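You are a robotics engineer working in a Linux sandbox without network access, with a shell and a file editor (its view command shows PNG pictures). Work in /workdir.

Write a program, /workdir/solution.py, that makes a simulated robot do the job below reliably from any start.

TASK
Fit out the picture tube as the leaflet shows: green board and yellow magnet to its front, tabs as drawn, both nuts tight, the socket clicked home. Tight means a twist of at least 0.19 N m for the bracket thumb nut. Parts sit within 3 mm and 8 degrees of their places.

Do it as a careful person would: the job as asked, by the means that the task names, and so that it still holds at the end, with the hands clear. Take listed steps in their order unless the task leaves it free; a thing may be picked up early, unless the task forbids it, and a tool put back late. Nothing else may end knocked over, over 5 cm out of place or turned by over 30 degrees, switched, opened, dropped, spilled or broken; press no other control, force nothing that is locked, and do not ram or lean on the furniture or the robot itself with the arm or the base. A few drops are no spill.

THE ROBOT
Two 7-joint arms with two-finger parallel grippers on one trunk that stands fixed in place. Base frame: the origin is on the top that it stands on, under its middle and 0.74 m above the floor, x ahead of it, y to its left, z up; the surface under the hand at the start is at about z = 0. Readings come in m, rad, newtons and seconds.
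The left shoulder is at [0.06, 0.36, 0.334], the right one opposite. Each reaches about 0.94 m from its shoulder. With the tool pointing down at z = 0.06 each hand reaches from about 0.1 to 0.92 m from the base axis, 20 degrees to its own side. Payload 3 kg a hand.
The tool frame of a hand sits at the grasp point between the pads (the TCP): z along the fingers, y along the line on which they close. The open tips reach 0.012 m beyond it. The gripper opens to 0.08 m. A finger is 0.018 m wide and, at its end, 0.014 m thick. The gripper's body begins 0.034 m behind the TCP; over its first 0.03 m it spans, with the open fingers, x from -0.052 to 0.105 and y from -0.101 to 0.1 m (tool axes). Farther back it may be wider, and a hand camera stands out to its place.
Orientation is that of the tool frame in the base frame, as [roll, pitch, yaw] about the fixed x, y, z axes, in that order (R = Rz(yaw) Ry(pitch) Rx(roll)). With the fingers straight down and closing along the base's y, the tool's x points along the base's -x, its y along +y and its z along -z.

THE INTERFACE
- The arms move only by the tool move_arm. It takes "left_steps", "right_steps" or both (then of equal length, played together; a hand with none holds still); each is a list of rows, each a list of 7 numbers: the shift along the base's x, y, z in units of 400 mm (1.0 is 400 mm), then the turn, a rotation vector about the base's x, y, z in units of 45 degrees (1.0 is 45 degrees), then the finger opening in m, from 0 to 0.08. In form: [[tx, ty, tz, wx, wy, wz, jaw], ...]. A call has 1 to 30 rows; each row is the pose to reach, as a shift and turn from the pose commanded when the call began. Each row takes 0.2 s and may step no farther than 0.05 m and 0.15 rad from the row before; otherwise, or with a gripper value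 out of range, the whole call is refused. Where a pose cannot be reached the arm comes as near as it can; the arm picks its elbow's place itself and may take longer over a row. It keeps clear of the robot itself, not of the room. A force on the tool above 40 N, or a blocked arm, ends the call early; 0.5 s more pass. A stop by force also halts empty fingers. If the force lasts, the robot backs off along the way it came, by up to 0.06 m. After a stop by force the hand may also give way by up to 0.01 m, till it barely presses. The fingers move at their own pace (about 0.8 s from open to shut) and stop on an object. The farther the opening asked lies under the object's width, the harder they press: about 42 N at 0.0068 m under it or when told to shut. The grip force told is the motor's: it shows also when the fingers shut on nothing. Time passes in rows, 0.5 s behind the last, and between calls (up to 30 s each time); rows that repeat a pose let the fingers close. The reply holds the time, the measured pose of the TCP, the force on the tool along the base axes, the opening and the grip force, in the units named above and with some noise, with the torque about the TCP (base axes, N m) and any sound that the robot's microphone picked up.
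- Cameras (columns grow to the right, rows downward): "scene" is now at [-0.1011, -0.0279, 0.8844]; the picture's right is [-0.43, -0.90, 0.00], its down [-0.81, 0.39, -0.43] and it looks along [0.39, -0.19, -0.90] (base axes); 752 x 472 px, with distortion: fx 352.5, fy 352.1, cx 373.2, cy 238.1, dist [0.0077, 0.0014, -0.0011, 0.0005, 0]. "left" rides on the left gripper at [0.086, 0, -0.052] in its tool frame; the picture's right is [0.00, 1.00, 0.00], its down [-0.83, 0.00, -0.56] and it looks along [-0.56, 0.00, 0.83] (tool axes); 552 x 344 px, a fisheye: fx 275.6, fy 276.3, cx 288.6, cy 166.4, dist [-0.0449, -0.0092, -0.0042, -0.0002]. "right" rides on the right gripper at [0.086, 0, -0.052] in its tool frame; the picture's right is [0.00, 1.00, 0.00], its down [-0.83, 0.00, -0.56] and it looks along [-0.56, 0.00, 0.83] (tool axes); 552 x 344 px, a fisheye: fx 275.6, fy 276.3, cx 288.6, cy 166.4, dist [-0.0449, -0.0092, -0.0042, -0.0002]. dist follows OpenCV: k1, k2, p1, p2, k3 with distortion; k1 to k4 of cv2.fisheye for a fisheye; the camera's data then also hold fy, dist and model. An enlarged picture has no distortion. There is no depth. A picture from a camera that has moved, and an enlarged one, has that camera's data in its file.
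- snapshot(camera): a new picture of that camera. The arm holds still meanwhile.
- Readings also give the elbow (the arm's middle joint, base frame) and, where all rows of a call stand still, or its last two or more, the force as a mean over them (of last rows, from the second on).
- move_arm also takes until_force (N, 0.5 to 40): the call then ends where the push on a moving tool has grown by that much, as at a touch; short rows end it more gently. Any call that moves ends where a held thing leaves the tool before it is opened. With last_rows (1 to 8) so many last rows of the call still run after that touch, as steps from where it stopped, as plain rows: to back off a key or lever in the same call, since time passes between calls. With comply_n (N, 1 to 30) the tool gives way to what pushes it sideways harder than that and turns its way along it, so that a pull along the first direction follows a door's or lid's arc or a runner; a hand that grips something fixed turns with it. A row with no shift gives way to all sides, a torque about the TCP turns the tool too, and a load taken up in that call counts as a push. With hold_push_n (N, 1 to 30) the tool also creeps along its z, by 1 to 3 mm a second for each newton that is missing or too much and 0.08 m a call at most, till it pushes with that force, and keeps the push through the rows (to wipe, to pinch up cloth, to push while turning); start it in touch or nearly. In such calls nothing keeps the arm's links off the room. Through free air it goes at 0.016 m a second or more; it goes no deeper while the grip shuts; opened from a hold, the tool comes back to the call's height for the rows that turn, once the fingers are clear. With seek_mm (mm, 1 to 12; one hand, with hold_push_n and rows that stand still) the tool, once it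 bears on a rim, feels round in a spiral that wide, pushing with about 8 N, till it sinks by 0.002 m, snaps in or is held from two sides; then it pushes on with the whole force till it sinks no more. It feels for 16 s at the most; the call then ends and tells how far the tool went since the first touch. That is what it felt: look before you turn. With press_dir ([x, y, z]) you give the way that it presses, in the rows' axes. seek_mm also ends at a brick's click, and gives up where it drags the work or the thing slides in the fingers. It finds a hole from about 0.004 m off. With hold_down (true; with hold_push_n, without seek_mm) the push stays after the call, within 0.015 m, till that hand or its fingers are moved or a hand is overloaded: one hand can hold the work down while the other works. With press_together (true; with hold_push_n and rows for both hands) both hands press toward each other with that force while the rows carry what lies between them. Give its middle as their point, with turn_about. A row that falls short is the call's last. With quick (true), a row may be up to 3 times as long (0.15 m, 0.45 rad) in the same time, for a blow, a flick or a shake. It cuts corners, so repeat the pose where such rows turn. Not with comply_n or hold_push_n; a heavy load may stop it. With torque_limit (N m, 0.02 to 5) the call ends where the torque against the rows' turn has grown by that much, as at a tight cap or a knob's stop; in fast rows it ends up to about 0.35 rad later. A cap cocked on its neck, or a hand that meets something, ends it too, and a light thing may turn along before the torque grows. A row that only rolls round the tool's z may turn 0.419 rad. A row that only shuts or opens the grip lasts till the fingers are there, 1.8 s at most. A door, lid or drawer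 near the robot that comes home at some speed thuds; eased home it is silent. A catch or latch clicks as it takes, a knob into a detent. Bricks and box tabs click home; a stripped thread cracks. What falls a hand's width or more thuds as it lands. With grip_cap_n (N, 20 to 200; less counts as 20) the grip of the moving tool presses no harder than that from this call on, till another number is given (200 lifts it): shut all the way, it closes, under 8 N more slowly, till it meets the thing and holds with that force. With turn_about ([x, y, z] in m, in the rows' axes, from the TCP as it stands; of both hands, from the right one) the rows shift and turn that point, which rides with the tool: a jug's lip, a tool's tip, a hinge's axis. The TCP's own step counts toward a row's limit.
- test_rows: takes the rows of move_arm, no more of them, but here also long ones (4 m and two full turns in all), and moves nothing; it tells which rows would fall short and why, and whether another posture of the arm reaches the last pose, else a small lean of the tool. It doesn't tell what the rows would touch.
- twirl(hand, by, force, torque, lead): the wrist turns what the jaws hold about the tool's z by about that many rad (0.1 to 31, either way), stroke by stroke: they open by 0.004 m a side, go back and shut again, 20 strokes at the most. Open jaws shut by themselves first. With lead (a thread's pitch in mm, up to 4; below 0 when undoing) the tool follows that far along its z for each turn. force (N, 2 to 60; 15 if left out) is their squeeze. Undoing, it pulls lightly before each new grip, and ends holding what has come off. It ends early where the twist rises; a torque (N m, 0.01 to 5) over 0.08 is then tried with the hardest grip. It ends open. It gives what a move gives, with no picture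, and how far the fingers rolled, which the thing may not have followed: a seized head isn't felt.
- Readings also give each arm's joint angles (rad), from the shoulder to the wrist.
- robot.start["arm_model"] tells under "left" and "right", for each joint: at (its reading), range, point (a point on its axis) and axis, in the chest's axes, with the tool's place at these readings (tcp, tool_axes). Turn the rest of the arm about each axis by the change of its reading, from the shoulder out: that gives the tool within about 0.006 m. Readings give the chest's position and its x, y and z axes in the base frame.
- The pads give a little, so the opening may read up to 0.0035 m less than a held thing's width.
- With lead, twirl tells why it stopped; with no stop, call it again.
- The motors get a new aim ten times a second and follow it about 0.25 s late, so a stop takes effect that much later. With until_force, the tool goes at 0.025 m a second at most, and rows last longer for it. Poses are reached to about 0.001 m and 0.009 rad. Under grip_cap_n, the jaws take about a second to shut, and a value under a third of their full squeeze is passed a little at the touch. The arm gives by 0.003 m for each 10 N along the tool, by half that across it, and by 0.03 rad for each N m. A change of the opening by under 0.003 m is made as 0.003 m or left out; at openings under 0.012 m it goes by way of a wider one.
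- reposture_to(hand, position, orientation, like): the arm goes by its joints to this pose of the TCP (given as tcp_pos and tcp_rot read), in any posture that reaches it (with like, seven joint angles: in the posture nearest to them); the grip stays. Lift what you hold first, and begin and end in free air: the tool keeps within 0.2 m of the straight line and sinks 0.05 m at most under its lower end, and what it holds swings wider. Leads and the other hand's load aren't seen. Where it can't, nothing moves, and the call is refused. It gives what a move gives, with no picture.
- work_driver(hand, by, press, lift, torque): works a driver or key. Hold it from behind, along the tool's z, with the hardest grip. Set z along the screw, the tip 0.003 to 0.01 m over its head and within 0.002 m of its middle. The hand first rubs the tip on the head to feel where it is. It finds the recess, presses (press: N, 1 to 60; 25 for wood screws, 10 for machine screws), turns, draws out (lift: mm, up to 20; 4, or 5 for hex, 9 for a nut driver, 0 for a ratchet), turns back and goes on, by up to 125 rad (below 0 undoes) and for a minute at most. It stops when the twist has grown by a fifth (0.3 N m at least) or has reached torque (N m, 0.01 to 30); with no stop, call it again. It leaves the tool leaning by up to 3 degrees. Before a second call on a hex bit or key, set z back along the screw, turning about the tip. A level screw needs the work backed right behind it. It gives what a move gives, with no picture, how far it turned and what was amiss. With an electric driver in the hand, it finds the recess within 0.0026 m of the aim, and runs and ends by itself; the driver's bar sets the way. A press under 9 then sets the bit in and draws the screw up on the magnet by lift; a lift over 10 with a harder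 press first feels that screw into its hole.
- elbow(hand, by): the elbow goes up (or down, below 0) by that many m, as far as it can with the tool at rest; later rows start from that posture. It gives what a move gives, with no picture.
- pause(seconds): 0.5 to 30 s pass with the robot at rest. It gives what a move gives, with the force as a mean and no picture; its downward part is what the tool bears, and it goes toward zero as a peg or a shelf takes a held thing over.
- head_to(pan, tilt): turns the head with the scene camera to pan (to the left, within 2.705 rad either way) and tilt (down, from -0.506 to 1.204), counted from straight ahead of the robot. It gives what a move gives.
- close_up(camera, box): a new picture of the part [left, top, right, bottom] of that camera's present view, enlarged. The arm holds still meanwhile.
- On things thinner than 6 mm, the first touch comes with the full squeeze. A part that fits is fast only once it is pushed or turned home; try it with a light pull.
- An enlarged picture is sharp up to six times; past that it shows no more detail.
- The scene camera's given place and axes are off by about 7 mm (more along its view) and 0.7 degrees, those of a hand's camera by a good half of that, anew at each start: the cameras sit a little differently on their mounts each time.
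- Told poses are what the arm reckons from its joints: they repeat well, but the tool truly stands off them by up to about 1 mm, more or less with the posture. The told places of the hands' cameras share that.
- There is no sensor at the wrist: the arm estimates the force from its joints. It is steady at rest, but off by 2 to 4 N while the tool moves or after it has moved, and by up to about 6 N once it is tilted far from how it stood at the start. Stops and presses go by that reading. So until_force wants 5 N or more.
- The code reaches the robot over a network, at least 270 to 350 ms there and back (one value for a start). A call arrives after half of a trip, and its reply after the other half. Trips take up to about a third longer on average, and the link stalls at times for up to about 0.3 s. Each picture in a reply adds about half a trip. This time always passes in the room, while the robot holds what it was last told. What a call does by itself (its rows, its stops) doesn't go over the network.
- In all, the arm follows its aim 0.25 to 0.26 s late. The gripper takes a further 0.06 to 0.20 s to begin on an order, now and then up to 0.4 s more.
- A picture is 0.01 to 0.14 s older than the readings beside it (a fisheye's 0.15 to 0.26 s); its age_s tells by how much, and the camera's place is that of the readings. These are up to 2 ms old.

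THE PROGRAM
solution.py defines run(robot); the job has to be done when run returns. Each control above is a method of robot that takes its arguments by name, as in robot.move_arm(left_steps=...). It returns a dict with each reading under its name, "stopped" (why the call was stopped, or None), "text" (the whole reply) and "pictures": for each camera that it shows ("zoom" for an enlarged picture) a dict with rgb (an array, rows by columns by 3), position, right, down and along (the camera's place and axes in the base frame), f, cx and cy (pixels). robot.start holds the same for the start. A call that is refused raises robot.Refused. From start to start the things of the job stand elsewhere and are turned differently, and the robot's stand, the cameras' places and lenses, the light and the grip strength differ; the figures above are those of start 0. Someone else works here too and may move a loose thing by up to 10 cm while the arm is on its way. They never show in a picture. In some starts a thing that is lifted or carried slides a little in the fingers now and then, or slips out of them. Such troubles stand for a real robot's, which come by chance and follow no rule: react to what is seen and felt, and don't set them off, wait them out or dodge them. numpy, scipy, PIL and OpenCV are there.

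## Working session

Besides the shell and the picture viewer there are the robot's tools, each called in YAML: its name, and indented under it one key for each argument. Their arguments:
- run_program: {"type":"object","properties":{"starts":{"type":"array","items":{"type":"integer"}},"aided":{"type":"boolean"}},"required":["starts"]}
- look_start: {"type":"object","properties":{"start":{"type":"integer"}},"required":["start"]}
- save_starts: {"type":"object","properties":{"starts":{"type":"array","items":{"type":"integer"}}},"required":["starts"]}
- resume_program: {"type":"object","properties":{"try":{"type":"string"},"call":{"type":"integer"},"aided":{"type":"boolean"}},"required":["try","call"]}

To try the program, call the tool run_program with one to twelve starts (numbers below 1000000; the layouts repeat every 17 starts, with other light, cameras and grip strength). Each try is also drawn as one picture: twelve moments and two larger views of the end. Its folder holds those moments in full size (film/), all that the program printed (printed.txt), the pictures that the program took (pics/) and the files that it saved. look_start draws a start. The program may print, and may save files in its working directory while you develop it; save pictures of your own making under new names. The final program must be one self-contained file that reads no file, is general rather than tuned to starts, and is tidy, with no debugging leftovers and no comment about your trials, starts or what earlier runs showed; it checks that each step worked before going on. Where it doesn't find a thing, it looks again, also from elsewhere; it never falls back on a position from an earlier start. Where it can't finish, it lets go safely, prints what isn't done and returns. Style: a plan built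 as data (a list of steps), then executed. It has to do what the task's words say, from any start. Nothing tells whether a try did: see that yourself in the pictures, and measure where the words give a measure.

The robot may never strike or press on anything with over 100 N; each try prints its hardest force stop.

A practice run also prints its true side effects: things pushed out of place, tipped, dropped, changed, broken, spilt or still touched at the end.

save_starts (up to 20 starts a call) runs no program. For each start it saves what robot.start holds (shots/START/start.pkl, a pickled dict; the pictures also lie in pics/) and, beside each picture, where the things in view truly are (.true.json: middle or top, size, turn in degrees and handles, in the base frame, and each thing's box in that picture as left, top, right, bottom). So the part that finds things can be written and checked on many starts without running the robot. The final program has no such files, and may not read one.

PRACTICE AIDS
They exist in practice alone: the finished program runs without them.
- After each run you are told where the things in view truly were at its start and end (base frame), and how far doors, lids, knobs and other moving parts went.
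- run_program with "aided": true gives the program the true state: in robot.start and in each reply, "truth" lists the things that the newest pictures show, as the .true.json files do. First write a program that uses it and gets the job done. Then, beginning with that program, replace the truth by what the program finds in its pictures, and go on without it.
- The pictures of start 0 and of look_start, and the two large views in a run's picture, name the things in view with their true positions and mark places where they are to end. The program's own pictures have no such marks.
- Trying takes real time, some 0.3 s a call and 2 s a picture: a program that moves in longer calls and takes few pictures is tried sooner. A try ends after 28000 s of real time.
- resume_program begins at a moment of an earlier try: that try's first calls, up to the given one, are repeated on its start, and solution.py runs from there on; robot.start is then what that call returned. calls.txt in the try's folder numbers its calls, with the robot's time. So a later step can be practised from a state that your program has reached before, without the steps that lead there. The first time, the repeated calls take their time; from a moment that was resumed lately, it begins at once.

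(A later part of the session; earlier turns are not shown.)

```bash
cd /workdir; ls; wc -l src/*; cat dev/mk.sh; cat /tmp/ed.py
```

```text
dev
pics
runs
shots
solution.py
src
start0
    75 src/a_head.py
   301 src/b_kin.py
   176 src/c_arm.py
   196 src/d_parts.py
   193 src/e_view.py
   180 src/f_scene.py
   279 src/g_plan.py
    30 src/h_eye.py
   560 src/i_job.py
    42 src/y_plan.py
  2032 total
#!/bin/bash
# mk.sh extra files... -> solution.py
cd /workdir; cat src/[a-y]_*.py "$@" > solution.py; python3 -c "import ast;ast.parse(open('/workdir/solution.py').read())"
def sub(f,a,b,n=1):
    f='/workdir/src/'+f+'.py' if '/' not in f else f
    s=open(f).read(); assert s.count(a)>=1,(f,a); open(f,'w').write(s.replace(a,b,n))
```

```bash
cd /workdir; cat src/a_head* src/b_kin* src/c_arm*
```

```text
"""Fit out the picture tube as its leaflet shows, working with the right arm and its hand camera.

Lengths are in metres and angles in radians, in the robot's base frame. The job is the list PLAN at the end.
"""
from dataclasses import dataclass, replace
from functools import partial
from itertools import chain, islice, product

import cv2
import numpy as np
from scipy import ndimage
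from scipy.spatial.transform import Rotation

MM = 0.001
DEG = np.pi / 180
UP, STILL = np.array([0.0, 0.0, 1.0]), np.zeros(3)


class Failed(Exception):
    """A step did not work."""


class NoWay(Failed):
    """The arm has no free way to a pose."""


class Bumped(Failed):
    """The arm met something."""


def wrap(angle, period=2 * np.pi):
    return (angle + period / 2) % period - period / 2


def heading(azimuth):
    return np.array([np.cos(azimuth), np.sin(azimuth), 0.0])


def azimuth_of(vector):
    return np.arctan2(vector[1], vector[0])


def pose(position=(0, 0, 0), turn=(0, 0, 0)):
    """A 4x4 pose from a position and a rotation vector."""
    T = np.eye(4)
    T[:3, :3] = Rotation.from_rotvec(turn).as_matrix()
    T[:3, 3] = position
    return T


def level(position, azimuth=0.0):
    return pose(position, (0, 0, azimuth))


def shifted(T, shift):
    return pose(shift) @ T


def apply(T, points):
    return points @ T[:3, :3].T + T[:3, 3]


def turn_between(A, B):
    """The rotation vector, in base axes, that takes the axes of A to those of B."""
    return Rotation.from_matrix(B[:3, :3] @ A[:3, :3].T).as_rotvec()


def tool_pose(position, azimuth, lean=0.0):
    """Fingers down with the camera toward `azimuth`; `lean` tips the wrist away from the camera."""
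    T = pose(position)
    T[:3, 0] = heading(azimuth) * np.cos(lean) + UP * np.sin(lean)
    T[:3, 2] = heading(azimuth) * np.sin(lean) - UP * np.cos(lean)
    T[:3, 1] = np.cross(T[:3, 2], T[:3, 0])
    return T


# ---------------------------------------------------------------- the arm's shape

UPPER_ARM, FOREARM, ELBOW_OFFSET, WRIST_OFFSET, WRIST_TO_TCP = 0.316, 0.384, 0.0825, 0.088, 0.207
LINKS = [(0, 0, 0), (0, 0, -1), (0, UPPER_ARM, 1), (ELBOW_OFFSET, 0, 1), (-ELBOW_OFFSET, FOREARM, -1),
         (0, 0, 1), (WRIST_OFFSET, 0, 1)]                   # offset, length and twist in quarter turns
BALLS = np.array([                                          # link, centre in that link's frame, radius
    (0, 0, 0, -.16, .058), (0, 0, -.01, -.11, .06), (0, 0, -.04, -.06, .058), (0, 0, -.03, 0, .056),
    (0, 0, -.075, 0, .056), (1, 0, 0, .03, .056), (1, 0, 0, .075, .056), (1, 0, -.06, .04, .058),
    (1, 0, -.11, .01, .06), (1, 0, -.16, 0, .058), (2, 0, 0, -.1, .06), (2, .02, .02, -.055, .055),
    (2, .0825, .02, 0, .055), (2, .0825, .058, 0, .054), (3, 0, 0, .02, .055), (3, 0, 0, .058, .054),
    (3, -.06, .055, .02, .055), (3, -.0825, .1, 0, .06), (4, 0, 0, -.23, .06), (4, 0, .03, -.18, .05),
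    (4, 0, .07, -.13, .035), (4, 0, .085, -.08, .035), (4, 0, .08, 0, .052), (4, 0, .03, 0, .052),
    (5, 0, 0, .005, .05), (5, .045, 0, 0, .048), (5, .088, .035, 0, .047), (5, .088, -.01, 0, .047),
    (6, 0, 0, .075, .046)])
BALL_LINK, BALL_RADIUS = BALLS[:, 0].astype(int), BALLS[:, 4]
PALM = 0.034                                                # from the TCP back to the gripper's body
SELF_GAP = 0.022                                            # what the arm itself keeps from the robot's body
PAD_MIDDLE = 0.003                                          # from the TCP on to the middle of the pads


def box_points(xs, ys, zs, step):
    """Points on the surface of a box."""
    axes = [np.linspace(a, b, max(2, int(np.ceil(abs(b - a) / step)) + 1)) for a, b in (xs, ys, zs)]
    grid = np.stack(np.meshgrid(*axes, indexing="ij"), -1)
    outer = np.ones(grid.shape[:3], bool)
    outer[1:-1, 1:-1, 1:-1] = False
    return grid[outer]


HAND_BOXES = np.array([[(-.032, .032), (-.102, .102), (-.058, -PALM)], [(-.032, .032), (-.102, .102), (-.115, -.07)],
                       [(-.052, -.036), (-.016, .016), (-.11, -.044)], [(.074, .108), (-.015, .015), (-.08, -.044)],
                       [(.035, .085), (-.007, .007), (-.12, -.085)]])
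HAND_BODY = np.vstack([box_points(*box, step) for box, step in zip(HAND_BOXES, (.0125, .025, .016, .016, .02))])
HAND_BALLS = np.array([(x, y * side, z, radius) for side in (1, -1) for x, y, z, radius in   # as the robot reckons it
                       [(-15, 10, -45, 47), (2, 78, -49, 39), (0, 78, -101, 40), (94, 10, -58, 23)]]) * MM
FINGER = np.vstack([box_points((-.009, .009), (0, .014), (-.006, .011), .009),
                    box_points((-.0105, .0105), (.008, .027), (-.03, -.02), .011)])


def hand_points(jaw, load=None):
    """Points on the hand, and on what it holds, in the tool frame."""
    finger = FINGER + (0, jaw / 2, 0)
    return np.vstack([HAND_BODY, finger, finger * (1, -1, 1)] + ([] if load is None else [load]))


def from_hand(tools, points):
    """For each tool pose, the distances of some points from the gripper's body."""
    local = ((points - tools[:, None, :3, 3]) @ tools[:, :3, :3])[:, :, None]
    outside = np.maximum(HAND_BOXES[:, :, 0] - local, local - HAND_BOXES[:, :, 1])
    return np.linalg.norm(np.maximum(outside, 0), axis=-1).min(2)


class Kinematics:
    """Joint readings to poses and back, for one arm."""

    def __init__(self, start, hand):
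        model = start["arm_model"][hand]
        side = 1 if hand == "right" else -1
        self.shoulder = np.array(model["point"][0]) + start["chest position"]
        self.low, self.high = np.array(model["range"]).T
        self.sign = np.array([side, 1, side, -1, side, -1, side])
        self.zero = np.array([0, 0, 0, 0, 0, np.pi, 0])
        self.mount, self.flange = pose(self.shoulder), level((0, 0, WRIST_TO_TCP), np.pi)
        self.joints = [pose((offset, 0, 0), (twist * np.pi / 2, 0, 0)) for offset, _, twist in LINKS]

    def frames(self, joints):
        """The seven link frames and the tool frame, for each row of joint readings."""
        angles = np.atleast_2d(joints) * self.sign + self.zero
        T, out = self.mount, []
        for (_, length, _), joint, angle in zip(LINKS, self.joints, angles.T):
            spin = np.tile(np.eye(4), (len(angle), 1, 1))
            spin[:, 0, 0] = spin[:, 1, 1] = np.cos(angle)
            spin[:, 1, 0], spin[:, 0, 1], spin[:, 2, 3] = np.sin(angle), -np.sin(angle), length
            T = T @ joint @ spin
            out.append(T)
        return np.stack(out + [T @ self.flange], 1)

    def tool(self, joints):
        return self.frames(joints)[0, 7]

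    def margin(self, joints):
        return np.minimum(joints - self.low, self.high - joints).min(-1)

    def postures(self, T):
        """Postures within the joints' ranges that put the tool at T: closest together where the range runs out."""
        def dot(a, b):
            return (a * b).sum(-1)

        def mix(angle, a, b):
            return np.cos(angle)[:, None] * a + np.sin(angle)[:, None] * b

        upper, fore = np.hypot(UPPER_ARM, ELBOW_OFFSET), np.hypot(FOREARM, ELBOW_OFFSET)
        bends = np.arctan2(ELBOW_OFFSET, UPPER_ARM), np.arctan2(ELBOW_OFFSET, FOREARM)
        t7 = np.arange(self.low[6], self.high[6], 0.008) * self.sign[6]
        x6, y6 = mix(t7, -T[:3, 0], T[:3, 1]), -T[:3, 2]
        reach = T[:3, 3] + WRIST_TO_TCP * y6 - WRIST_OFFSET * x6 - self.shoulder
        d = np.sqrt(dot(reach, reach))
        out = []
        with np.errstate(invalid="ignore"):
            t4 = np.arccos((upper ** 2 + fore ** 2 - d ** 2) / (2 * upper * fore)) - np.pi - sum(bends)
            cone = np.arccos((fore ** 2 + d ** 2 - upper ** 2) / (2 * fore * d)) + bends[1]
            a, b = dot(x6, reach) / d, dot(y6, reach) / d
            for branch in (1, -1):
                t6 = (np.arctan2(a, b) + branch * np.arccos(np.cos(cone) / np.hypot(a, b)) + 1) % (2 * np.pi) - 1
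                z5, x5 = mix(t6, y6, x6), mix(t6, x6, -y6)
                x4 = dot(reach, z5)[:, None] * z5 - reach
                x4 /= np.sqrt(dot(x4, x4))[:, None]
                t5 = np.arctan2(-dot(x4, np.cross(z5, x5)), dot(x4, x5))
                x3, z3 = mix(t4, x4, -z5), mix(t4, z5, x4)
                for flip in (1, -1):
                    t1, t2 = np.arctan2(flip * z3[:, 1], flip * z3[:, 0]), flip * np.arccos(z3[:, 2])
                    ahead = np.c_[np.cos(t1), np.sin(t1), 0 * t1]
                    t3 = np.arctan2(dot(x3, np.cross(UP, ahead)), dot(x3, mix(t2, ahead, -UP)))
                    out.append((np.c_[t1, t2, t3, t4, t5, t6, t7] - self.zero) * self.sign)
            out = np.vstack(out)
            out = out[self.margin(out) > 0.01]
        way = np.cumsum(abs(np.diff(out, axis=0, prepend=9)).max(1) / np.clip(self.margin(out), 0.03, 0.2))
        return out[np.diff(way.astype(int), prepend=-1) > 0]


# ---------------------------------------------------------------- the room

def past_corner(a, b):
    """The distance from a corner's solid, given those from its two faces; below 0 inside."""
    return np.where((a > 0) & (b > 0), np.hypot(a, b), np.maximum(a, b))


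class Pillar:
    """An upright cylinder that stands on the bench."""

    def __init__(self, centre, radius, top):
        self.centre, self.radius, self.top = np.array(centre[:2], float), radius, top

    def distance(self, p):
        aside = np.hypot(p[..., 0] - self.centre[0], p[..., 1] - self.centre[1]) - self.radius
        return past_corner(aside, p[..., 2] - self.top)

    def corners(self):
        """Points round its top and, where it is slender, also farther down."""
        drops = (0, .015, .03) if self.top > 8 * self.radius else (0,)
        return np.array([heading(k * np.pi / 3) * self.radius + (*self.centre, self.top - drop)
                         for k in range(6) for drop in drops])


class Block:
    """A level box that stands on the bench."""

    def __init__(self, centre, azimuth, half, top):
        self.centre, self.half, self.top = np.array(centre[:2], float), half, top
        self.cos, self.sin, self.radius = np.cos(azimuth), np.sin(azimuth), np.hypot(*half)

    def distance(self, p):
        dx, dy, z = p[..., 0] - self.centre[0], p[..., 1] - self.centre[1], p[..., 2]
        x, y = dx * self.cos + dy * self.sin, dy * self.cos - dx * self.sin
        return past_corner(past_corner(abs(x) - self.half[0], abs(y) - self.half[1]), z - self.top)

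    def corners(self):
        return np.array([(*self.centre + (x * self.cos - y * self.sin, x * self.sin + y * self.cos), self.top)
                         for x, y in np.multiply(self.half, list(product((-1, 1), repeat=2)))])


def nearest(obstacles, points, radii=0.0, within=0.06):
    """For each row of points, the least gap to the obstacles, up to `within`."""
    gap = np.full(len(points), within)
    flat, reach = points.reshape(-1, 3), within + np.max(radii)
    low, high = flat.min(0) - reach, flat.max(0) + reach
    for o in obstacles:
        if o.top > low[2] and np.all(o.centre + o.radius > low[:2]) and np.all(o.centre - o.radius < high[:2]):
            gap = np.minimum(gap, (o.distance(points) - radii).min(1))
    return gap


class Space:
    """Gaps between the right arm and the room or the robot, and paths that keep them."""

    def __init__(self, kin):
        self.kin, self.random = kin, np.random.default_rng(1)
        foot = kin.shoulder[:2]
        self.body = [Pillar(foot + .005, .058, .14), Pillar(foot + (-.064, .006), .062, .14),
                     Block(foot + (-.062, .004), 0, (.045, .066), .02),
                     Block(foot * (1, -1) + (.1, 0), 0, (.35, .12), 1.1),
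                     Pillar((0, 0), .032, .02), Block((-.04, 0), 0, (.076, .01), .088), Pillar((-.02, 0), .03, 1.1)]
        self.room, self.corners = [], np.empty((0, 3))

    def furnish(self, room):
        self.room, self.corners = room, np.vstack([o.corners() for o in room])

    def hand_gaps(self, tools, hand):
        """For each tool pose, the hand's least gaps to the room and to the robot's fixed body, and its height."""
        points, balls = (p @ tools[:, :3, :3].transpose(0, 2, 1) + tools[:, None, :3, 3] for p in (hand, HAND_BALLS[:, :3]))
        near = np.all((self.corners > points.min((0, 1)) - .02) & (self.corners < points.max((0, 1)) + .02), 1)
        room = np.min([nearest(self.room, points), from_hand(tools, self.corners[near]).min(1, initial=1),
                       points[:, :len(HAND_BODY), 2].min(1) + .003], 0)
        own = np.minimum(nearest(self.body, points) + .001, nearest(self.body, balls, HAND_BALLS[:, 3]))
        return room, own, points[..., 2].min(1)

    def arm_gaps(self, joints):
        """For each posture, the links' least gaps to the room and to the robot."""
        F = self.kin.frames(joints)
        balls = (F[:, BALL_LINK, :3, :3] @ BALLS[:, 1:4, None])[..., 0] + F[:, BALL_LINK][..., :3, 3]
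        moving, outer, inner = BALL_LINK >= 2, BALL_LINK >= 4, BALL_LINK <= 1
        room = np.minimum(nearest(self.room, balls[:, moving], BALL_RADIUS[moving]),
                          (balls[:, moving, 2] - BALL_RADIUS[moving]).min(1))
        apart = np.linalg.norm(balls[:, outer, None] - balls[:, None, inner], axis=-1)
        own = np.minimum(nearest(self.body, balls[:, moving], BALL_RADIUS[moving]),
                         (apart - BALL_RADIUS[outer, None] - BALL_RADIUS[inner]).min((1, 2)))
        near = inner | (BALL_LINK == 4)
        return room, np.minimum(own, (from_hand(F[:, 7], balls[:, near]) - BALL_RADIUS[near]).min(1))

    def gaps(self, joints, hand):
        """Least gaps to the room and to the robot, and the height of the hand's lowest point."""
        room, own, height = self.hand_gaps(self.kin.frames(joints)[:, 7], hand)
        return (*np.minimum((room, own), self.arm_gaps(joints)), height)

    def path(self, start, goal, hand, back, wide, tries):
        """Postures from start to goal with free straight joint moves between them, or None.

        On the way the tool keeps pointing down and stays ahead of x = `back`. The arm strays most in the middle of
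        a move, so away from the ends the gap to the room has to widen, up to `wide`.
        """
        ends, tools = np.array(self.gaps([start, goal], hand)), self.kin.frames([start, goal])[:, 7]
        ends = ends - 0.2 * abs(ends - [[0], [SELF_GAP], [0]]) - 0.5 * MM
        places, need = tools[:, :3, 3], np.minimum((.033, .045), ends[1:].min(1))
        lean, back = min(np.cos(55 * DEG), -tools[:, 2, 2].max() - 0.02), min(back, places[:, 0].min() - .02)

        def allowed(q):
            tools, (room, *others) = self.kin.frames(q)[:, 7], self.gaps(q, hand)
            widened = (ends[0] + 0.2 * np.linalg.norm(tools[:, None, :3, 3] - places, axis=-1)).min(1)
            return ((-tools[:, 2, 2] > lean) & (tools[:, 0, 3] > back) & (room > np.minimum(wide, widened))
                    & np.all(np.transpose(others) > need, 1))

        def free(a, b):
            q = np.linspace(a, b, int(abs(b - a).max() / 0.035) + 2)[1:]
            return allowed(q[::-5]).all() and allowed(q).all()

        if free(start, goal):
            return [start, goal]
        trees = [[(start, None)], [(goal, None)]]
        for k in range(tries):
            order = np.argsort([len(tree) * self.random.random() for tree in trees])     # the hemmed-in one first
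            aim = self.sample(start, goal, k) if k % 8 < 4 else self.sample_by(trees[order[0]], allowed)
            tips = {}
            for side in order:
                tips[side] = grow(trees[side], aim, free)
                aim = tips[side][0]
            if np.allclose(tips[0][0], tips[1][0]):
                return self.shorten(unroll(tips[0])[::-1] + unroll(tips[1])[1:], free)
        return None

    def sample_by(self, tree, allowed):
        """A posture close by those of a search tree, where it hasn't been yet."""
        known = np.array([q for q, _ in tree])
        q = known[np.int32(len(known) * np.sqrt(self.random.random(20)))] + self.random.normal(0, 0.2, (20, 7))
        q = np.clip(q, self.kin.low + 0.04, self.kin.high - 0.04)
        return q[np.argmax(allowed(q) * joint_distance(q[:, None], known).min(1))]

    def sample(self, start, goal, k):
        """A posture to grow the search toward: mostly one with the tool down, above the way."""
        a, b = self.kin.tool(start), self.kin.tool(goal)
        t = self.random.choice([0, 1, self.random.random()])
        between, spread = start + t * (goal - start), min(0.2, 0.04 + k * 0.002)
        if k % 4 < 3:
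            place = a[:3, 3] + t * (b[:3, 3] - a[:3, 3]) + self.random.normal(0, spread, 3) * (1, 1, 0)
            place[2] += self.random.uniform(0, 0.25)
            T = self.kin.tool(between) if k % 4 else tool_pose(place, self.random.uniform(-np.pi, np.pi))
            q = self.kin.postures(pose(place, self.random.normal(0, 0.2, 3)) @ pose(-T[:3, 3]) @ T)
            q = q[self.kin.margin(q) > 0.04]
            if len(q):
                return q[np.argmin(joint_distance(q, between) + self.random.uniform(0, 8 * spread, len(q)))]
        return np.clip(between + self.random.normal(0, 4 * spread, 7), self.kin.low + 0.04, self.kin.high - 0.04)

    def shorten(self, path, free):
        for _ in range(2):
            short, i = [path[0]], 0
            while i < len(path) - 1:
                i = next(j for j in range(len(path) - 1, i, -1) if j == i + 1 or free(path[i], path[j]))
                short.append(path[i])
            path = [q for a, b in zip(short, short[1:]) for q in np.linspace(a, b, 4, endpoint=False)] + short[-1:]
            path.reverse()
        return short[::-1]


def joint_distance(a, b):
    return np.linalg.norm((a - b) * (1, 1, 1, 1, .7, .7, .35), axis=-1)


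def grow(tree, aim, free):
    """Extend a tree of (posture, parent) toward the posture `aim`; gives the node that came nearest."""
    node = tree[joint_distance(np.array([q for q, _ in tree]), aim).argmin()]
    for q in np.linspace(node[0], aim, int(np.ceil(abs(aim - node[0]).max() / 0.4)) + 1)[1:9]:
        if not free(node[0], q):
            break
        node = (q, node)
        tree.append(node)
    return node


def unroll(node):
    return [] if node is None else [node[0]] + unroll(node[1])


# ---------------------------------------------------------------- driving the arm

SPRING = np.array([.1, .1, .3]) * MM                        # how far the upright hand is bent aside by each newton
EASY, DOUBTFUL = 0.12, 0.04                                 # scores of moves with all the room they need, and hardly any
OVER_BENCH = .10                                            # a part is carried no farther back than this


def steps_of(rows):
    """Rows of (shift, turn, opening), in the robot's units."""
    return [[*map(float, np.r_[np.array(shift) / 0.4, np.array(turn) / (np.pi / 4), jaw])] for shift, turn, jaw in rows]


class Arm:
    """The right arm: its last readings, straight moves, and free moves by its joints."""

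    def __init__(self, robot):
        self.robot = robot
        self.kin = Kinematics(robot.start, "right")
        self.space = Space(self.kin)
        self.jaw, self.load = 0.08, None
        self.note(robot.start)

    def note(self, reply):
        self.T = pose(reply["right_tcp_pos"], Rotation.from_euler("xyz", reply["right_tcp_rot"]).as_rotvec())
        self.joints = np.array(reply["right_joint angles"])
        self.width, self.squeeze = reply["right_width"], reply["right_gripper_force"]
        self.force = np.array(reply.get("right_mean force", reply["right_contact_force"]))
        self.stopped = reply["stopped"]
        return reply

    def play(self, rows, **options):
        """Run rows of (shift, turn, opening), given from the present pose."""
        self.jaw = rows[-1][2]
        return self.note(self.robot.move_arm(right_steps=steps_of(rows), **options))

    def allows(self, T, jaw):
        """Whether the robot lets the hand come to the pose T; it is asked only where that is close to its body."""
        if self.space.hand_gaps(T[None], hand_points(jaw))[1][0] > SELF_GAP + .008:
            return True
        rows = [((T - self.T)[:3, 3], turn_between(self.T, T), jaw)]
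        return "no clear posture" not in self.robot.test_rows(right_steps=steps_of(rows))["text"]

    def glide(self, goal, step=0.03, **options):
        """Move the tool in a straight line to the pose `goal`."""
        shift, turn = goal[:3, 3] - self.T[:3, 3], turn_between(self.T, goal)
        n = int(np.clip(np.ceil(max(np.linalg.norm(shift) / step, np.linalg.norm(turn) / 0.12)), 1, 30))
        return self.play([(shift * t, turn * t, self.jaw) for t in np.arange(1, n + 1) / n], **options)

    def lower(self, goal, step=.003, **options):
        """Move the tool straight down to the pose `goal`, making good any offset sideways in the first row."""
        shift, turn = goal[:3, 3] - self.T[:3, 3], turn_between(self.T, goal)
        n = int(np.clip(np.ceil(abs(shift[2]) / step), 1, 30))
        return self.play([(shift * (1, 1, t), turn, self.jaw) for t in np.arange(1, n + 1) / n], **options)

    def nudge(self, shift, **options):
        return self.glide(shifted(self.T, shift), **options)

    def set_jaw(self, opening, **options):
        return self.play([(STILL, STILL, opening)] * 2, **options)

    def yield_for(self, opening):
        """Set the fingers, and tell the shift that would undo the change in the push from the side."""
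        before = self.force
        self.play([(STILL, STILL, opening)] * 3)
        return (self.force - before) * SPRING * (1, 1, 0)

    def shut(self, openings):
        """Shut the fingers on a part, to the first of `openings` at which they come to a steady hold."""
        for k, opening in enumerate(openings):
            if k:
                self.set_jaw(self.width + .008)
            self.play([(STILL, STILL, opening)] * (4 if opening else 2))
            if not self.stopped and self.squeeze > 2.5:
                return

    def hop(self, joints, splits=4):
        """One move by the joints. Where it is refused, as close to the body, it is made in halves or by rows."""
        T = self.kin.tool(joints)
        try:
            self.note(self.robot.reposture_to(hand="right", position=T[:3, 3].tolist(), like=joints.tolist(),
                                              orientation=Rotation.from_matrix(T[:3, :3]).as_euler("xyz").tolist()))
        except self.robot.Refused:
            if abs(self.joints - joints).max() < 0.25:
                self.glide(T, step=.015)
                if self.stopped or np.allclose(self.T, T, atol=.02):
                    return
            if not splits or abs(self.joints - joints).max() < 0.25:
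                raise
            self.hop((self.joints + joints) / 2, splits - 1)
            if not self.stopped:
                self.hop(joints, splits - 1)

    def hops(self, a, b):
        """Cut a straight joint move into hops on which the tool keeps near a straight line."""
        way = self.kin.frames(np.linspace(a, b, 9))[:, 7, :3, 3]
        bow = np.linalg.norm(way - np.linspace(way[0], way[-1], 9), axis=1).max()
        if bow < 0.08 and min(way[0, 2], way[-1, 2]) - way[:, 2].min() < 0.02 and abs(b - a)[:6].max() < 1.7:
            return [b]
        return self.hops(a, (a + b) / 2) + self.hops((a + b) / 2, b)

    def travel(self, goal):
        """Go to the posture `goal` through free air; after a touch, go back and give that way up."""
        hand, back = hand_points(max(self.jaw, self.width), self.load), -1 if self.load is None else OVER_BENCH
        demands = [(back, .035, 250), (back, .018, 300), (back, .008, 700), (-1, .008, 900)]
        for _ in range(5):
            path = next(filter(None, (self.space.path(self.joints, goal, hand, *demand) for demand in demands)), None)
            if path is None:
                break
            try:
                for q in [q for a, b in zip(path, path[1:]) for q in self.hops(a, b)]:
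                    before = self.joints
                    self.hop(q)
                    if self.stopped:
                        why = self.stopped
                        self.hop(before)
                        raise Bumped(why)
                    if abs(self.joints - q).max() > 0.3:
                        break
                else:
                    return
            except self.robot.Refused:
                continue
        raise NoWay("no free way for the arm")

    def ratings(self, poses, hand, least=0.0):
        """For each of `poses`, its postures and two scores for each; nothing if the hand alone scores under `least`.

        The first score is the least room that is left to the joints' ends and the robot, the second to the things around.
        """
        room, own, _ = self.space.hand_gaps(np.array(poses), hand)
        own = np.interp(own.min() - SELF_GAP, (-.06, -.004, .002, .022), (-0.62, 0, 0.025, 0.25))     # doubtful near 0
        limit, layers = min(0.2, (room.min() - .001) * 25, own), []
        for T in poses:
            q = self.kin.postures(T) if limit > least else []
            if not len(q):
                return []
            room, own = self.space.arm_gaps(q)
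            layers.append((q, np.minimum((own - SELF_GAP) * 11, self.kin.margin(q)), np.minimum((room - .006) * 7, limit)))
        return layers

    def course(self, poses, hand, near=None, keep=3):
        """The easiest postures at the first of `poses` from which the others follow smoothly: [(score, joints)].

        On the way the arm shifts its elbow for the sake of its joints and the robot, but not for the things around.
        """
        layers = self.ratings(poses, hand)
        if not layers:
            return []
        q, inner, outer = layers[-1]
        for before, own, room in layers[-2::-1]:
            close, next_one = abs(before[:, None] - q).max(-1) < 0.5, joint_distance(before[:, None], q).argmin(1)
            q, inner, outer = before, np.minimum(own, np.where(close, inner, -1).max(1)), np.minimum(room, outer[next_one])
        score = np.minimum(inner, outer)
        q, score = q[score > 0], score[score > 0]
        score = score + 0.1 * self.kin.margin(q)
        if near is not None:
            score = np.minimum(score, (EASY + score) / 2) - 0.02 * joint_distance(q, near)
        found = []
        for k in np.argsort(-score):
            if len(found) < keep and all(joint_distance(q[k], other) > 1 for _, other in found):
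                found.append((score[k], q[k]))
        return found

    def reach(self, poses, onward=None):
        """Go to the first of `poses`, in a posture from which the others can follow and that suits the pose `onward`."""
        hand = hand_points(max(self.jaw, self.width))
        nears = [] if onward is None else self.course([onward], hand)
        found = [(score + min(more, EASY), joints) for more, near in nears or [(0, self.joints)]
                 for score, joints in self.course(poses, hand, near)]
        for _, joints in sorted(found, key=lambda f: -f[0])[:4]:
            try:
                return self.travel(joints)
            except NoWay:
                continue
        raise NoWay("the arm can't get there")
```

```bash
cd /workdir; cat src/d_parts* src/e_view*
```

```text
# ---------------------------------------------------------------- the things

def circle(radius, height, facing=0, centre=(0, 0)):
    """Edge points round a level circle, each as (place, direction, way it faces): up, out (1) or in (-1)."""
    angles = np.linspace(0, 2 * np.pi, max(6, int(2 * np.pi * radius / (1.5 * MM))), endpoint=False)
    out = np.c_[np.cos(angles), np.sin(angles), 0 * angles]
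    return np.stack([out * radius + (*centre, height), np.cross(UP, out), facing * out + (0 if facing else UP)], 1)


def oblong(back, front, half, height, facing=0, step=MM, sides=4):
    """Edge points round a level oblong; with three sides, the back is left out."""
    corners, edges = np.array([(back, -half, height), (front, -half, height), (front, half, height), (back, half, height)]), []
    for a, b in zip(corners[:sides], np.roll(corners, -1, 0)):
        length = np.linalg.norm(b - a)
        along = (b - a) / length
        edges += [(a + along * s, along, np.cross(along, UP) if facing else UP)
                  for s in np.arange(step, length - step / 2, step)]
    return np.array(edges)


def ring(radius, height, lip=.0116):
    """The edges of a ring whose bore is chamfered to fit the tube's neck."""
    return [circle(radius, height), circle(lip, height), circle(.0105, height - MM),
            circle(radius, 0, 1), circle(.0105, MM, -1)]


def facing(edges, eye):
    """The edges of an upright shape that face the point `eye`."""
    sight = eye - edges[:, 0]
    return edges[(sight * edges[:, 2]).sum(1) > np.minimum(0.1 * np.linalg.norm(sight, axis=1), sight[:, 2] - MM)]


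# Colours are ranges of log(red / green) and log(blue / green), counted from those of the bench.
BENCH = ((-.09, .085), (-.075, .055))
GREY = ((.07, .28), (0, .27))
BEIGE = ((.12, .27), (-.03, .11))
BRASS = ((.07, .46), (-.8, .26))
RUST = ((.45, 1.1), (-.35, .08))
BROWN = ((.22, 1.3), (-.9, .18))
SCARLET = ((.45, 2.5), (-.2, .35))
AZURE = ((-.8, .15), (.35, 1.3))
PALE = (GREY, BEIGE, BRASS)


@dataclass(frozen=True)
class Nose:
    """A tab, board or magnet that stands out along a part's x; `tint` is the way its colour differs from the bench."""
    reach: float
    half: float
    bottom: float
    top: float
    tint: tuple


@dataclass(frozen=True, eq=False)
class Part:
    """A part's frame sits in the middle of its underside, with x along its nose or length."""
    name: str
    radius: float                   # half the width at which it is gripped
    height: float
    rims: list                      # its edges, without those of the nose
    face: float                     # a radius at which its top shows its colour
    colour: tuple
    nose: Nose = None
    foot: float = 0.0               # radius at the underside, where that is wider
    grip_height: float = 0.0        # least height of the pads' middle over the underside
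    symmetry: int = 0               # how many turns look alike; 0 where any does
    lies_at: tuple = (0.0,)         # heights at which its underside may lie
    free: float = np.pi             # how far the closing line may turn from square to the nose
    squeezes: tuple = (0.0,)        # the openings to ask for when gripping it; a soft part has to stay round
    stack: tuple = ()               # where it has a top and an underside: bottom, top, bore and radius of its layers

    def opening(self):
        return 2 * self.radius + .016

    def edges(self):
        n = self.nose
        return np.vstack(self.rims + [oblong(self.radius, n.reach, n.half, z, z < n.top, sides=3)
                                      for z in ((n.top, n.bottom) if n else ())])

    def outline(self):
        """Points on the part, in its own frame."""
        if self is BRACKET:
            return box_points((-.078, .078), (-.019, .019), (0, self.height), .02)
        rim = np.array([heading(a) for a in np.arange(12) * np.pi / 6])
        points = [rim * max(self.radius, self.foot), rim * self.radius + UP * self.height]
        if self.nose:
            n = self.nose
            points.append(box_points((self.radius, n.reach), (-n.half, n.half), (0, n.top), 1))
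        return np.vstack(points)

    def contours(self, eye):
        """The edges that show from the point `eye` of the part's frame, however it lies."""
        if self is BRACKET:
            return facing(self.edges(), eye)
        layers = np.array(self.stack) * MM if self.stack else [(0, self.height, .0108, self.radius)]
        rims = [rim for layer in layers for rim in product(layer[2:], layer[:2])]
        edges = [circle(*rim) for rim in rims if rim[0] and rims.count(rim) == 1]
        for (bottom, top, _, radius), side in product(layers, (1, -1)):
            out = heading(azimuth_of(eye) + side * np.arccos(radius / max(radius, np.hypot(*eye[:2]))))
            edges.append([(out * radius + UP * z, UP, out) for z in np.arange(bottom + MM, top, 1.5 * MM)])
        edges = np.vstack(edges)
        x, y, z = (edges[:, 0] + np.arange(MM, 2 * self.radius, 1.5 * MM)[:, None, None] * eye / np.linalg.norm(eye)).T
        hidden = [np.min([z - bottom, top - z, np.hypot(x, y) - bore, radius - np.hypot(x, y)], 0) > 0.1 * MM
                  for bottom, top, bore, radius in layers]
        return edges[~np.any(hidden, (0, 2))]

    def middle(self, T):
        return apply(T, UP * self.height / 2)

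    def size(self):
        return np.linalg.norm(self.outline() - UP * self.height / 2, axis=1).max()

    def settled(self, T):
        """The pose near T in which the part lies as it should."""
        return level((*self.middle(T)[:2], min(self.lies_at, key=lambda z: abs(z - T[2, 3]))), azimuth_of(T[:3, 0]))

    def lies_well(self, T):
        return abs(apply(T - self.settled(T), self.outline())[:, 2]).max() < .004

    def set_on(self, spot, T):
        """T, shifted till the part's middle is over a spot and its lowest point on it."""
        return shifted(T, spot - (*self.middle(T)[:2], apply(T, self.outline())[:, 2].min()))

    def attitudes(self):
        """The ways in which the part may be turned after a fall."""
        if self is BRACKET:
            return [level(STILL, turn * DEG) @ pose(STILL, (0, tilt * DEG, 0))
                    for turn in range(0, 180, 2) for tilt in (-8, 0, 8)]
        return [level(STILL, turn) @ pose(STILL, (0, tilt, 0)) for tilt in np.arange(0, 181 if self.stack else 91, 15) * DEG
                for turn in np.linspace(0, 2 * np.pi, 1 + int(36 * np.sin(tilt)), endpoint=False)]

    def obstacles(self, T):
        top = apply(T, self.outline())[:, 2].max()
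        if self is BRACKET:
            return [Block(T[:3, 3], azimuth_of(T[:3, 0]), (.078, .019), top)]
        found = [Pillar(self.middle(T), max(self.radius, self.foot), top)]
        if self.nose:
            middle = apply(T, np.array([self.nose.reach / 2, 0, 0]))
            found.append(Block(middle, azimuth_of(T[:3, 0]), (self.nose.reach / 2, self.nose.half), top))
        return found


REST_TOP, REST_HALF = .014, (.045, .022)                    # the wooden rest under the bracket
CUSHION = Part("rubber cushion ring", .021, .008, ring(.0208, .008, .01185), .0165, RUST,
               squeezes=3 * (.039, .040, .0395, .0385))
YOKE = Part("deflection yoke", .023, .032, [circle(.0231, .032), circle(.0106, .032)], .017, GREY,
            Nose(.028, .012, .015, .029, (-1, -1)), foot=.027, grip_height=.027, symmetry=1, free=38 * DEG,
            stack=((0, 3, 10.6, 27), (3, 29, 10.6, 16), (29, 32, 10.6, 23.1)))
BRACKET = Part("yoke bracket", .019, .005,
               [oblong(-.078, .078, .019, .005, step=2.5 * MM), oblong(-.078, .078, .019, 0, 1, step=5 * MM),
                circle(.01125, .005), circle(.004, .005, 0, (-.066, 0)), circle(.004, .005, 0, (.066, 0))],
               .015, GREY, grip_height=.005, symmetry=2, lies_at=(REST_TOP, 0.0), free=DEG)
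NUT = Part("bracket thumb nut", .013, .014, [circle(.01255, .014), circle(.01255, 0, 1)] + 4 * [circle(.00345, .014)],
           .008, BRASS, grip_height=.012, stack=((0, 4, 3.45, 8), (4, 14, 3.45, 12.55)))
RED = Part("red centring ring", .017, .008, ring(.017, .008), .0143, SCARLET,
           Nose(.031, .005, .0005, .0075, (1, 0)), symmetry=1, free=44 * DEG)
BLUE = replace(RED, name="blue centring ring", colour=AZURE, nose=replace(RED.nose, tint=(0, 1)))
MAGNET = Part("focus magnet", .0225, .014, ring(.0224, .0135, .01155) + [circle(.0219, .014)], .017, GREY)
TRAP = Part("ion trap", .0145, .010, ring(.0143, .010), .013, BRASS,
            Nose(.0251, .0079, .0005, .0095, (.3, -1)), symmetry=1, free=26 * DEG)
SOCKET = Part("neck socket", .013, .018, [circle(.01105, .018), circle(.0129, .0165), circle(.0129, 0, 1)]
              + [circle(r, .018, 0, heading(k * np.pi / 4)[:2] * .0075) for k in range(8) for r in (.0008, .0016)],
              .0045, BROWN, grip_height=.016, symmetry=8,
              stack=((0, 8.8, 7.2, 13), (8.8, 16.5, 0, 12.9), (16.5, 18, 0, 11.1)))

# The tube's frame sits on the bench under the neck, with x to its front.
STAND = np.vstack([oblong(-.058, .058, .080, .008, step=3 * MM), oblong(-.058, .058, .080, 0, 1, step=6 * MM)])
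STAND_FACE = oblong(-.053, .053, .072, .008, step=.01)[:, 0]
ANODE = box_points((.034, .040), (-.004, .004), (.045, .045), .003)                 # the red spot on its front
CAP = np.vstack([circle(.00985, 0), circle(.00885, 0)])
PINS = np.array([heading(k * np.pi / 4) * .00525 for k in (0, 2, 3, 4, 5, 6, 7)])
NECK_RADIUS, CAP_TOP, PIN_TOP = .010, .164, .172
POST_SPAN, POST_TOP, STUD_TOP = .066, .108, .130
THREAD_START = .120                 # where the underside of a nut comes to rest before it is turned
HOVER = .06                         # how far over a part the hand comes and goes


def tube_obstacles(T):
    """The bare tube on its stand."""
    turn, centre = azimuth_of(T[:3, 0]), T[:3, 3]
    found = [Block(centre, turn, (.058, .080), .008), Block(centre, turn, (.044, .057), .038),
             Block(centre, turn, (.034, .044), .055), Pillar(centre, .022, .068),
             Pillar(centre, NECK_RADIUS, CAP_TOP), Pillar(centre, .006, PIN_TOP)]
    for side in (-1, 1):
        post = apply(T, np.array([0, side * POST_SPAN, 0]))
        found += [Pillar(post, .0055, POST_TOP), Pillar(post, .003, STUD_TOP)]
    return found


@dataclass(eq=False)
class Thing:
    """A part and where it was last seen."""
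    part: Part
    T: np.ndarray

# ---------------------------------------------------------------- pictures

FAINT = 0.3                         # the step in tone for each pixel that counts half as an edge
GLARE = 235                         # where green is brighter than this, the colour is washed out


class View:
    """A picture with its camera; `mount` corrects the camera's told pose."""

    def __init__(self, picture, mount=np.eye(4)):
        self.rgb = picture["rgb"].astype(np.float32)
        self.focal = np.array([picture["f"], picture.get("fy", picture["f"])])
        self.centre, self.bend = np.array([picture["cx"], picture["cy"]]), picture.get("dist")
        axes = Rotation.from_matrix(np.c_[picture["right"], picture["down"], picture["along"]])
        self.told = pose(picture["position"], axes.as_rotvec())
        self.T = self.told @ mount
        self.tone = cv2.GaussianBlur(np.sqrt(self.rgb + 4), (0, 0), 0.7)

    def project(self, points):
        """Pixels of points in the base frame."""
        p = (points - self.T[:3, 3]) @ self.T[:3, :3]
        if self.bend is None:
            return self.centre + self.focal * p[..., :2] / np.maximum(p[..., 2:], 1e-6)
        off = np.hypot(p[..., :1], p[..., 1:2]) + 1e-12
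        angle = np.arctan2(off, p[..., 2:])
        bent = angle * np.polyval([*self.bend[::-1], 1], np.minimum(angle, 1.2) ** 2)
        return self.centre + self.focal * p[..., :2] * bent / off

    def eye(self, T):
        """The camera's place in the frame T."""
        return (self.T - T)[:3, 3] @ T[:3, :3]

    def inside(self, pixels, border=2):
        return np.all((pixels > border) & (pixels < np.array(self.rgb.shape[1::-1]) - 1 - border), -1)

    def scale(self, point):
        """Pixels for each metre at a point."""
        across = np.cross(point - self.T[:3, 3], self.T[:3, 1])
        return np.linalg.norm(self.project(point + MM * across / np.linalg.norm(across)) - self.project(point)) / MM

    def chroma(self, points):
        return chroma_of(sample(self.rgb, self.project(points)))

    def shows(self, points, bench, colour):
        """The share of the points that show in a colour; a pale one may also be washed out."""
        rgb = sample(self.rgb, self.project(points))
        return (within(chroma_of(rgb) - bench, colour) | (rgb[..., 1] > GLARE) & (colour in PALE)).mean()

    def aim(self, height=0.0):
        """The point at a height that shows in the middle of the picture (of a fisheye: on its axis)."""
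        ray = np.zeros(2) if self.bend is not None else (np.array(self.rgb.shape[1::-1]) / 2 - self.centre) / self.focal
        ray = self.T[:3, :3] @ np.r_[ray, 1]
        return self.T[:3, 3] + ray * (height - self.T[2, 3]) / ray[2]


def chroma_of(rgb):
    """Log ratios of red and of blue to green."""
    logs = np.log(rgb + 3)
    return logs[..., [0, 2]] - logs[..., 1:2]


def within(chroma, colour):
    return np.all((chroma > np.array(colour)[:, 0]) & (chroma < np.array(colour)[:, 1]), -1)


def sample(image, pixels):
    """The image's values at an array of pixel positions."""
    rows = np.clip(pixels, -9, 9999).astype(np.float32).reshape(len(pixels), -1, 2)
    values = cv2.remap(image, rows, None, cv2.INTER_LINEAR, borderMode=cv2.BORDER_REPLICATE)
    return values.reshape(pixels.shape[:-1] + image.shape[2:])


def plane(centre, reach, step):
    """A level square grid of points; its rows run along y and its columns along x."""
    ticks = np.arange(-np.ceil(reach / step), np.ceil(reach / step) + 1) * step
    return np.stack(np.broadcast_arrays(ticks[None], ticks[:, None], 0), -1) + centre


def edge_peaks(view, edges, T, reach):
    """Where the picture has an edge across each edge point, within `reach` pixels.

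    Gives the points, their normals in the picture, the pixels found and a weight for each.
    """
    pixels = view.project(apply(T, edges[:, 0]))
    tangent = view.project(apply(T, edges[:, 0] + 0.1 * MM * edges[:, 1])) - pixels
    tangent /= np.linalg.norm(tangent, axis=1, keepdims=True)
    normal = tangent[:, ::-1] * (1, -1)
    offsets = np.arange(-np.ceil(reach) - 1.5, np.ceil(reach) + 1.6, 0.5)
    line = pixels[:, None] + offsets[:, None] * normal[:, None]
    profile = sum(sample(view.tone, line + k * tangent[:, None]) for k in (-1, 0, 1)) / 3
    slope, offsets = np.linalg.norm(profile[:, 2:] - profile[:, :-2], axis=-1), offsets[2:-2]
    before, here, after = slope[:, :-2], slope[:, 1:-1], slope[:, 2:]
    strength = np.where((here >= before) & (here > after), here ** 2 / (here ** 2 + FAINT ** 2), 0)
    k = np.arange(len(here)), np.argmax(strength * here ** 0.3 * np.exp(-(offsets / reach) ** 2), axis=1)
    between = np.clip((after - before)[k] / np.maximum(2 * here - before - after, 1e-6)[k], -1, 1) / 4
    return edges[:, 0], normal, pixels + (offsets[k[1]] + between)[:, None] * normal, strength[k] * view.inside(pixels)


def fit_edges(views, edges, T, slack, reach, marks=None, showing=None):
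    """Move a shape from T till its edges lie on those in the pictures: (pose, share of the edges that were found).

    `slack` tells how far it may be off along and about its own axes (0 holds it); six more numbers free the
    camera's mount likewise, and the views are then left corrected. The edges may at first be `reach` off.
    `marks` gives for each view a point of the shape and its pixel; `showing` gives the edges that an eye sees.
    """
    showing = showing or partial(facing, edges)
    slack = np.r_[slack, np.zeros(12 - len(slack))]
    free, middle = slack > 0, edges[:, 0].mean(0)
    cameras, scales = [v.T for v in views], np.array([v.scale(apply(T, middle)) for v in views])

    def move(x):
        d = np.zeros(12)
        d[free] = x * slack[free]
        for view, camera in zip(views, cameras):
            view.T = camera @ pose(d[6:9], d[9:])
        return T @ pose(middle + d[:3], d[3:6]) @ pose(-middle)

    def misses(x):
        at = move(x)
        return np.concatenate([((v.project(apply(at, points)) - found) * normal).sum(1)
                               for v, (points, normal, found, _) in zip(views, peaks)]
                              + [v.project(apply(at, point)) - found for v, (point, found) in zip(views, marks or [])])

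    x = np.zeros(free.sum())
    for narrow in (1, 1, .6, .4, .25, .15, .15):
        at, widths = move(x), np.maximum(1.5, reach * narrow * scales)
        peaks = [edge_peaks(v, showing(v.eye(at)), at, width) for v, width in zip(views, widths)]
        counts = [len(p[3]) for p in peaks]
        strength, widths = np.concatenate([p[3] for p in peaks]), np.repeat(widths, counts)
        for _ in range(3):
            miss = misses(x)
            weights = np.full(len(miss), 4.0)
            weights[:len(widths)] = np.sqrt(strength / (widths ** 2 + (2.5 * miss[:len(widths)]) ** 2))
            J = np.array([misses(x + 1e-3 * e) - miss for e in np.eye(len(x))]) * weights / 1e-3
            x = x - np.linalg.solve(J @ J.T + np.eye(len(x)), J @ (miss * weights) + x)
    close = np.exp(-(misses(x)[:len(widths)] / np.repeat(np.maximum(1, 0.3 * MM * scales), counts)) ** 2)
    return move(x), (strength * close).mean()


def edge_field(view, grid, step):
    """The direction of the edges on a level grid, as complex numbers of twice their angle and of size up to 1."""
    pixels = view.project(grid)
    blur = max(0.3, 0.45 * step * view.scale(grid.mean((0, 1))))
    flat = sample(cv2.GaussianBlur(view.tone, (0, 0), blur), pixels)
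    slope = cv2.Sobel(flat, -1, 1, 0, scale=1 / 8) + 1j * cv2.Sobel(flat, -1, 0, 1, scale=1 / 8)
    power = (abs(slope) ** 2).sum(-1)
    faint = FAINT * min(1, step * view.scale(grid.mean((0, 1))))
    return (slope ** 2).sum(-1) / (power + 0.5 * cv2.GaussianBlur(power, (0, 0), 2) + faint ** 2) * view.inside(pixels)


def match_edges(field, edges, step, turn=0):
    """For each place on the grid of an edge field, how well the edges match there, seen from above."""
    place, along = (np.exp(1j * turn) * (edges[:, k, 0] + 1j * edges[:, k, 1]) for k in (0, 1))
    size = int(abs(place).max() / step) + 2
    kernel = np.zeros((2 * size + 1,) * 2, complex)
    np.add.at(kernel, tuple(np.rint(v / step).astype(int) + size for v in (place.imag, place.real)), -along ** 2)
    return sum(cv2.filter2D(np.float32(f(field)), -1, np.float32(f(kernel))) for f in (np.real, np.imag)) / len(edges)


def search_edges(view, edges, centre, reach, step, turns=(0,), keep=4):
    """Level poses at the height of `centre` in which the shape's topmost edges best match the picture."""
    height = edges[:, 0, 2].max()
    edges = edges[edges[:, 0, 2] > height - 1.6 * MM]
    grid = plane(centre + UP * height, reach + np.linalg.norm(edges[:, 0, :2], axis=1).max(), step)
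    field = edge_field(view, grid, step)
    best, turned = np.zeros(field.shape), np.zeros(field.shape)
    for turn in turns:
        match = match_edges(field, edges, step, turn)
        turned, best = np.where(match > best, turn, turned), np.maximum(match, best)
    near = abs(grid[..., :2] - centre[:2]).max(-1) <= reach
    rows, columns = np.nonzero((best == ndimage.maximum_filter(best, 5)) & near & (best > 0.1))
    order = np.argsort(-best[rows, columns])[:keep]
    return [level(grid[r, c] - UP * height, turned[r, c]) for r, c in zip(rows[order], columns[order])]


def find_pins(view, tube, reach):
    """The middle of the tips of the tube's pins, within `reach` of where the pose `tube` has it, or None.

    The tips show as bright spots, unless they lie in the shade; the cap's rim below them is a second cue.
    """
    step, middle = 0.125 * MM, apply(tube, UP * PIN_TOP)
    grid = plane(middle, reach + .013, step)
    flat = cv2.GaussianBlur(sample(view.tone.mean(-1), view.project(grid)), (0, 0), 3.2)
    (yy, xy), xx = np.gradient(np.gradient(flat, axis=0)), np.gradient(np.gradient(flat, axis=1), axis=1)
    spots = np.sqrt(np.maximum(-(xx + yy) / 2 - np.hypot((xx - yy) / 2, xy), 0) / 0.05)
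    match = np.mean([np.roll(np.tanh(spots), (-round(y / step), -round(x / step)), (0, 1))
                     for x, y, _ in PINS @ tube[:3, :3].T], 0)
    rim = match_edges(edge_field(view, grid + UP * (CAP_TOP - PIN_TOP), step), CAP, step)
    match = np.where(np.linalg.norm(grid - middle, axis=-1) < reach, match + 0.5 * rim, 0)
    best = np.unravel_index(match.argmax(), match.shape)
    rival = match[np.linalg.norm(grid - grid[best], axis=-1) > 1.5 * MM].max()
    return grid[best] if match[best] > max(0.6, 1.3 * rival) else None
```

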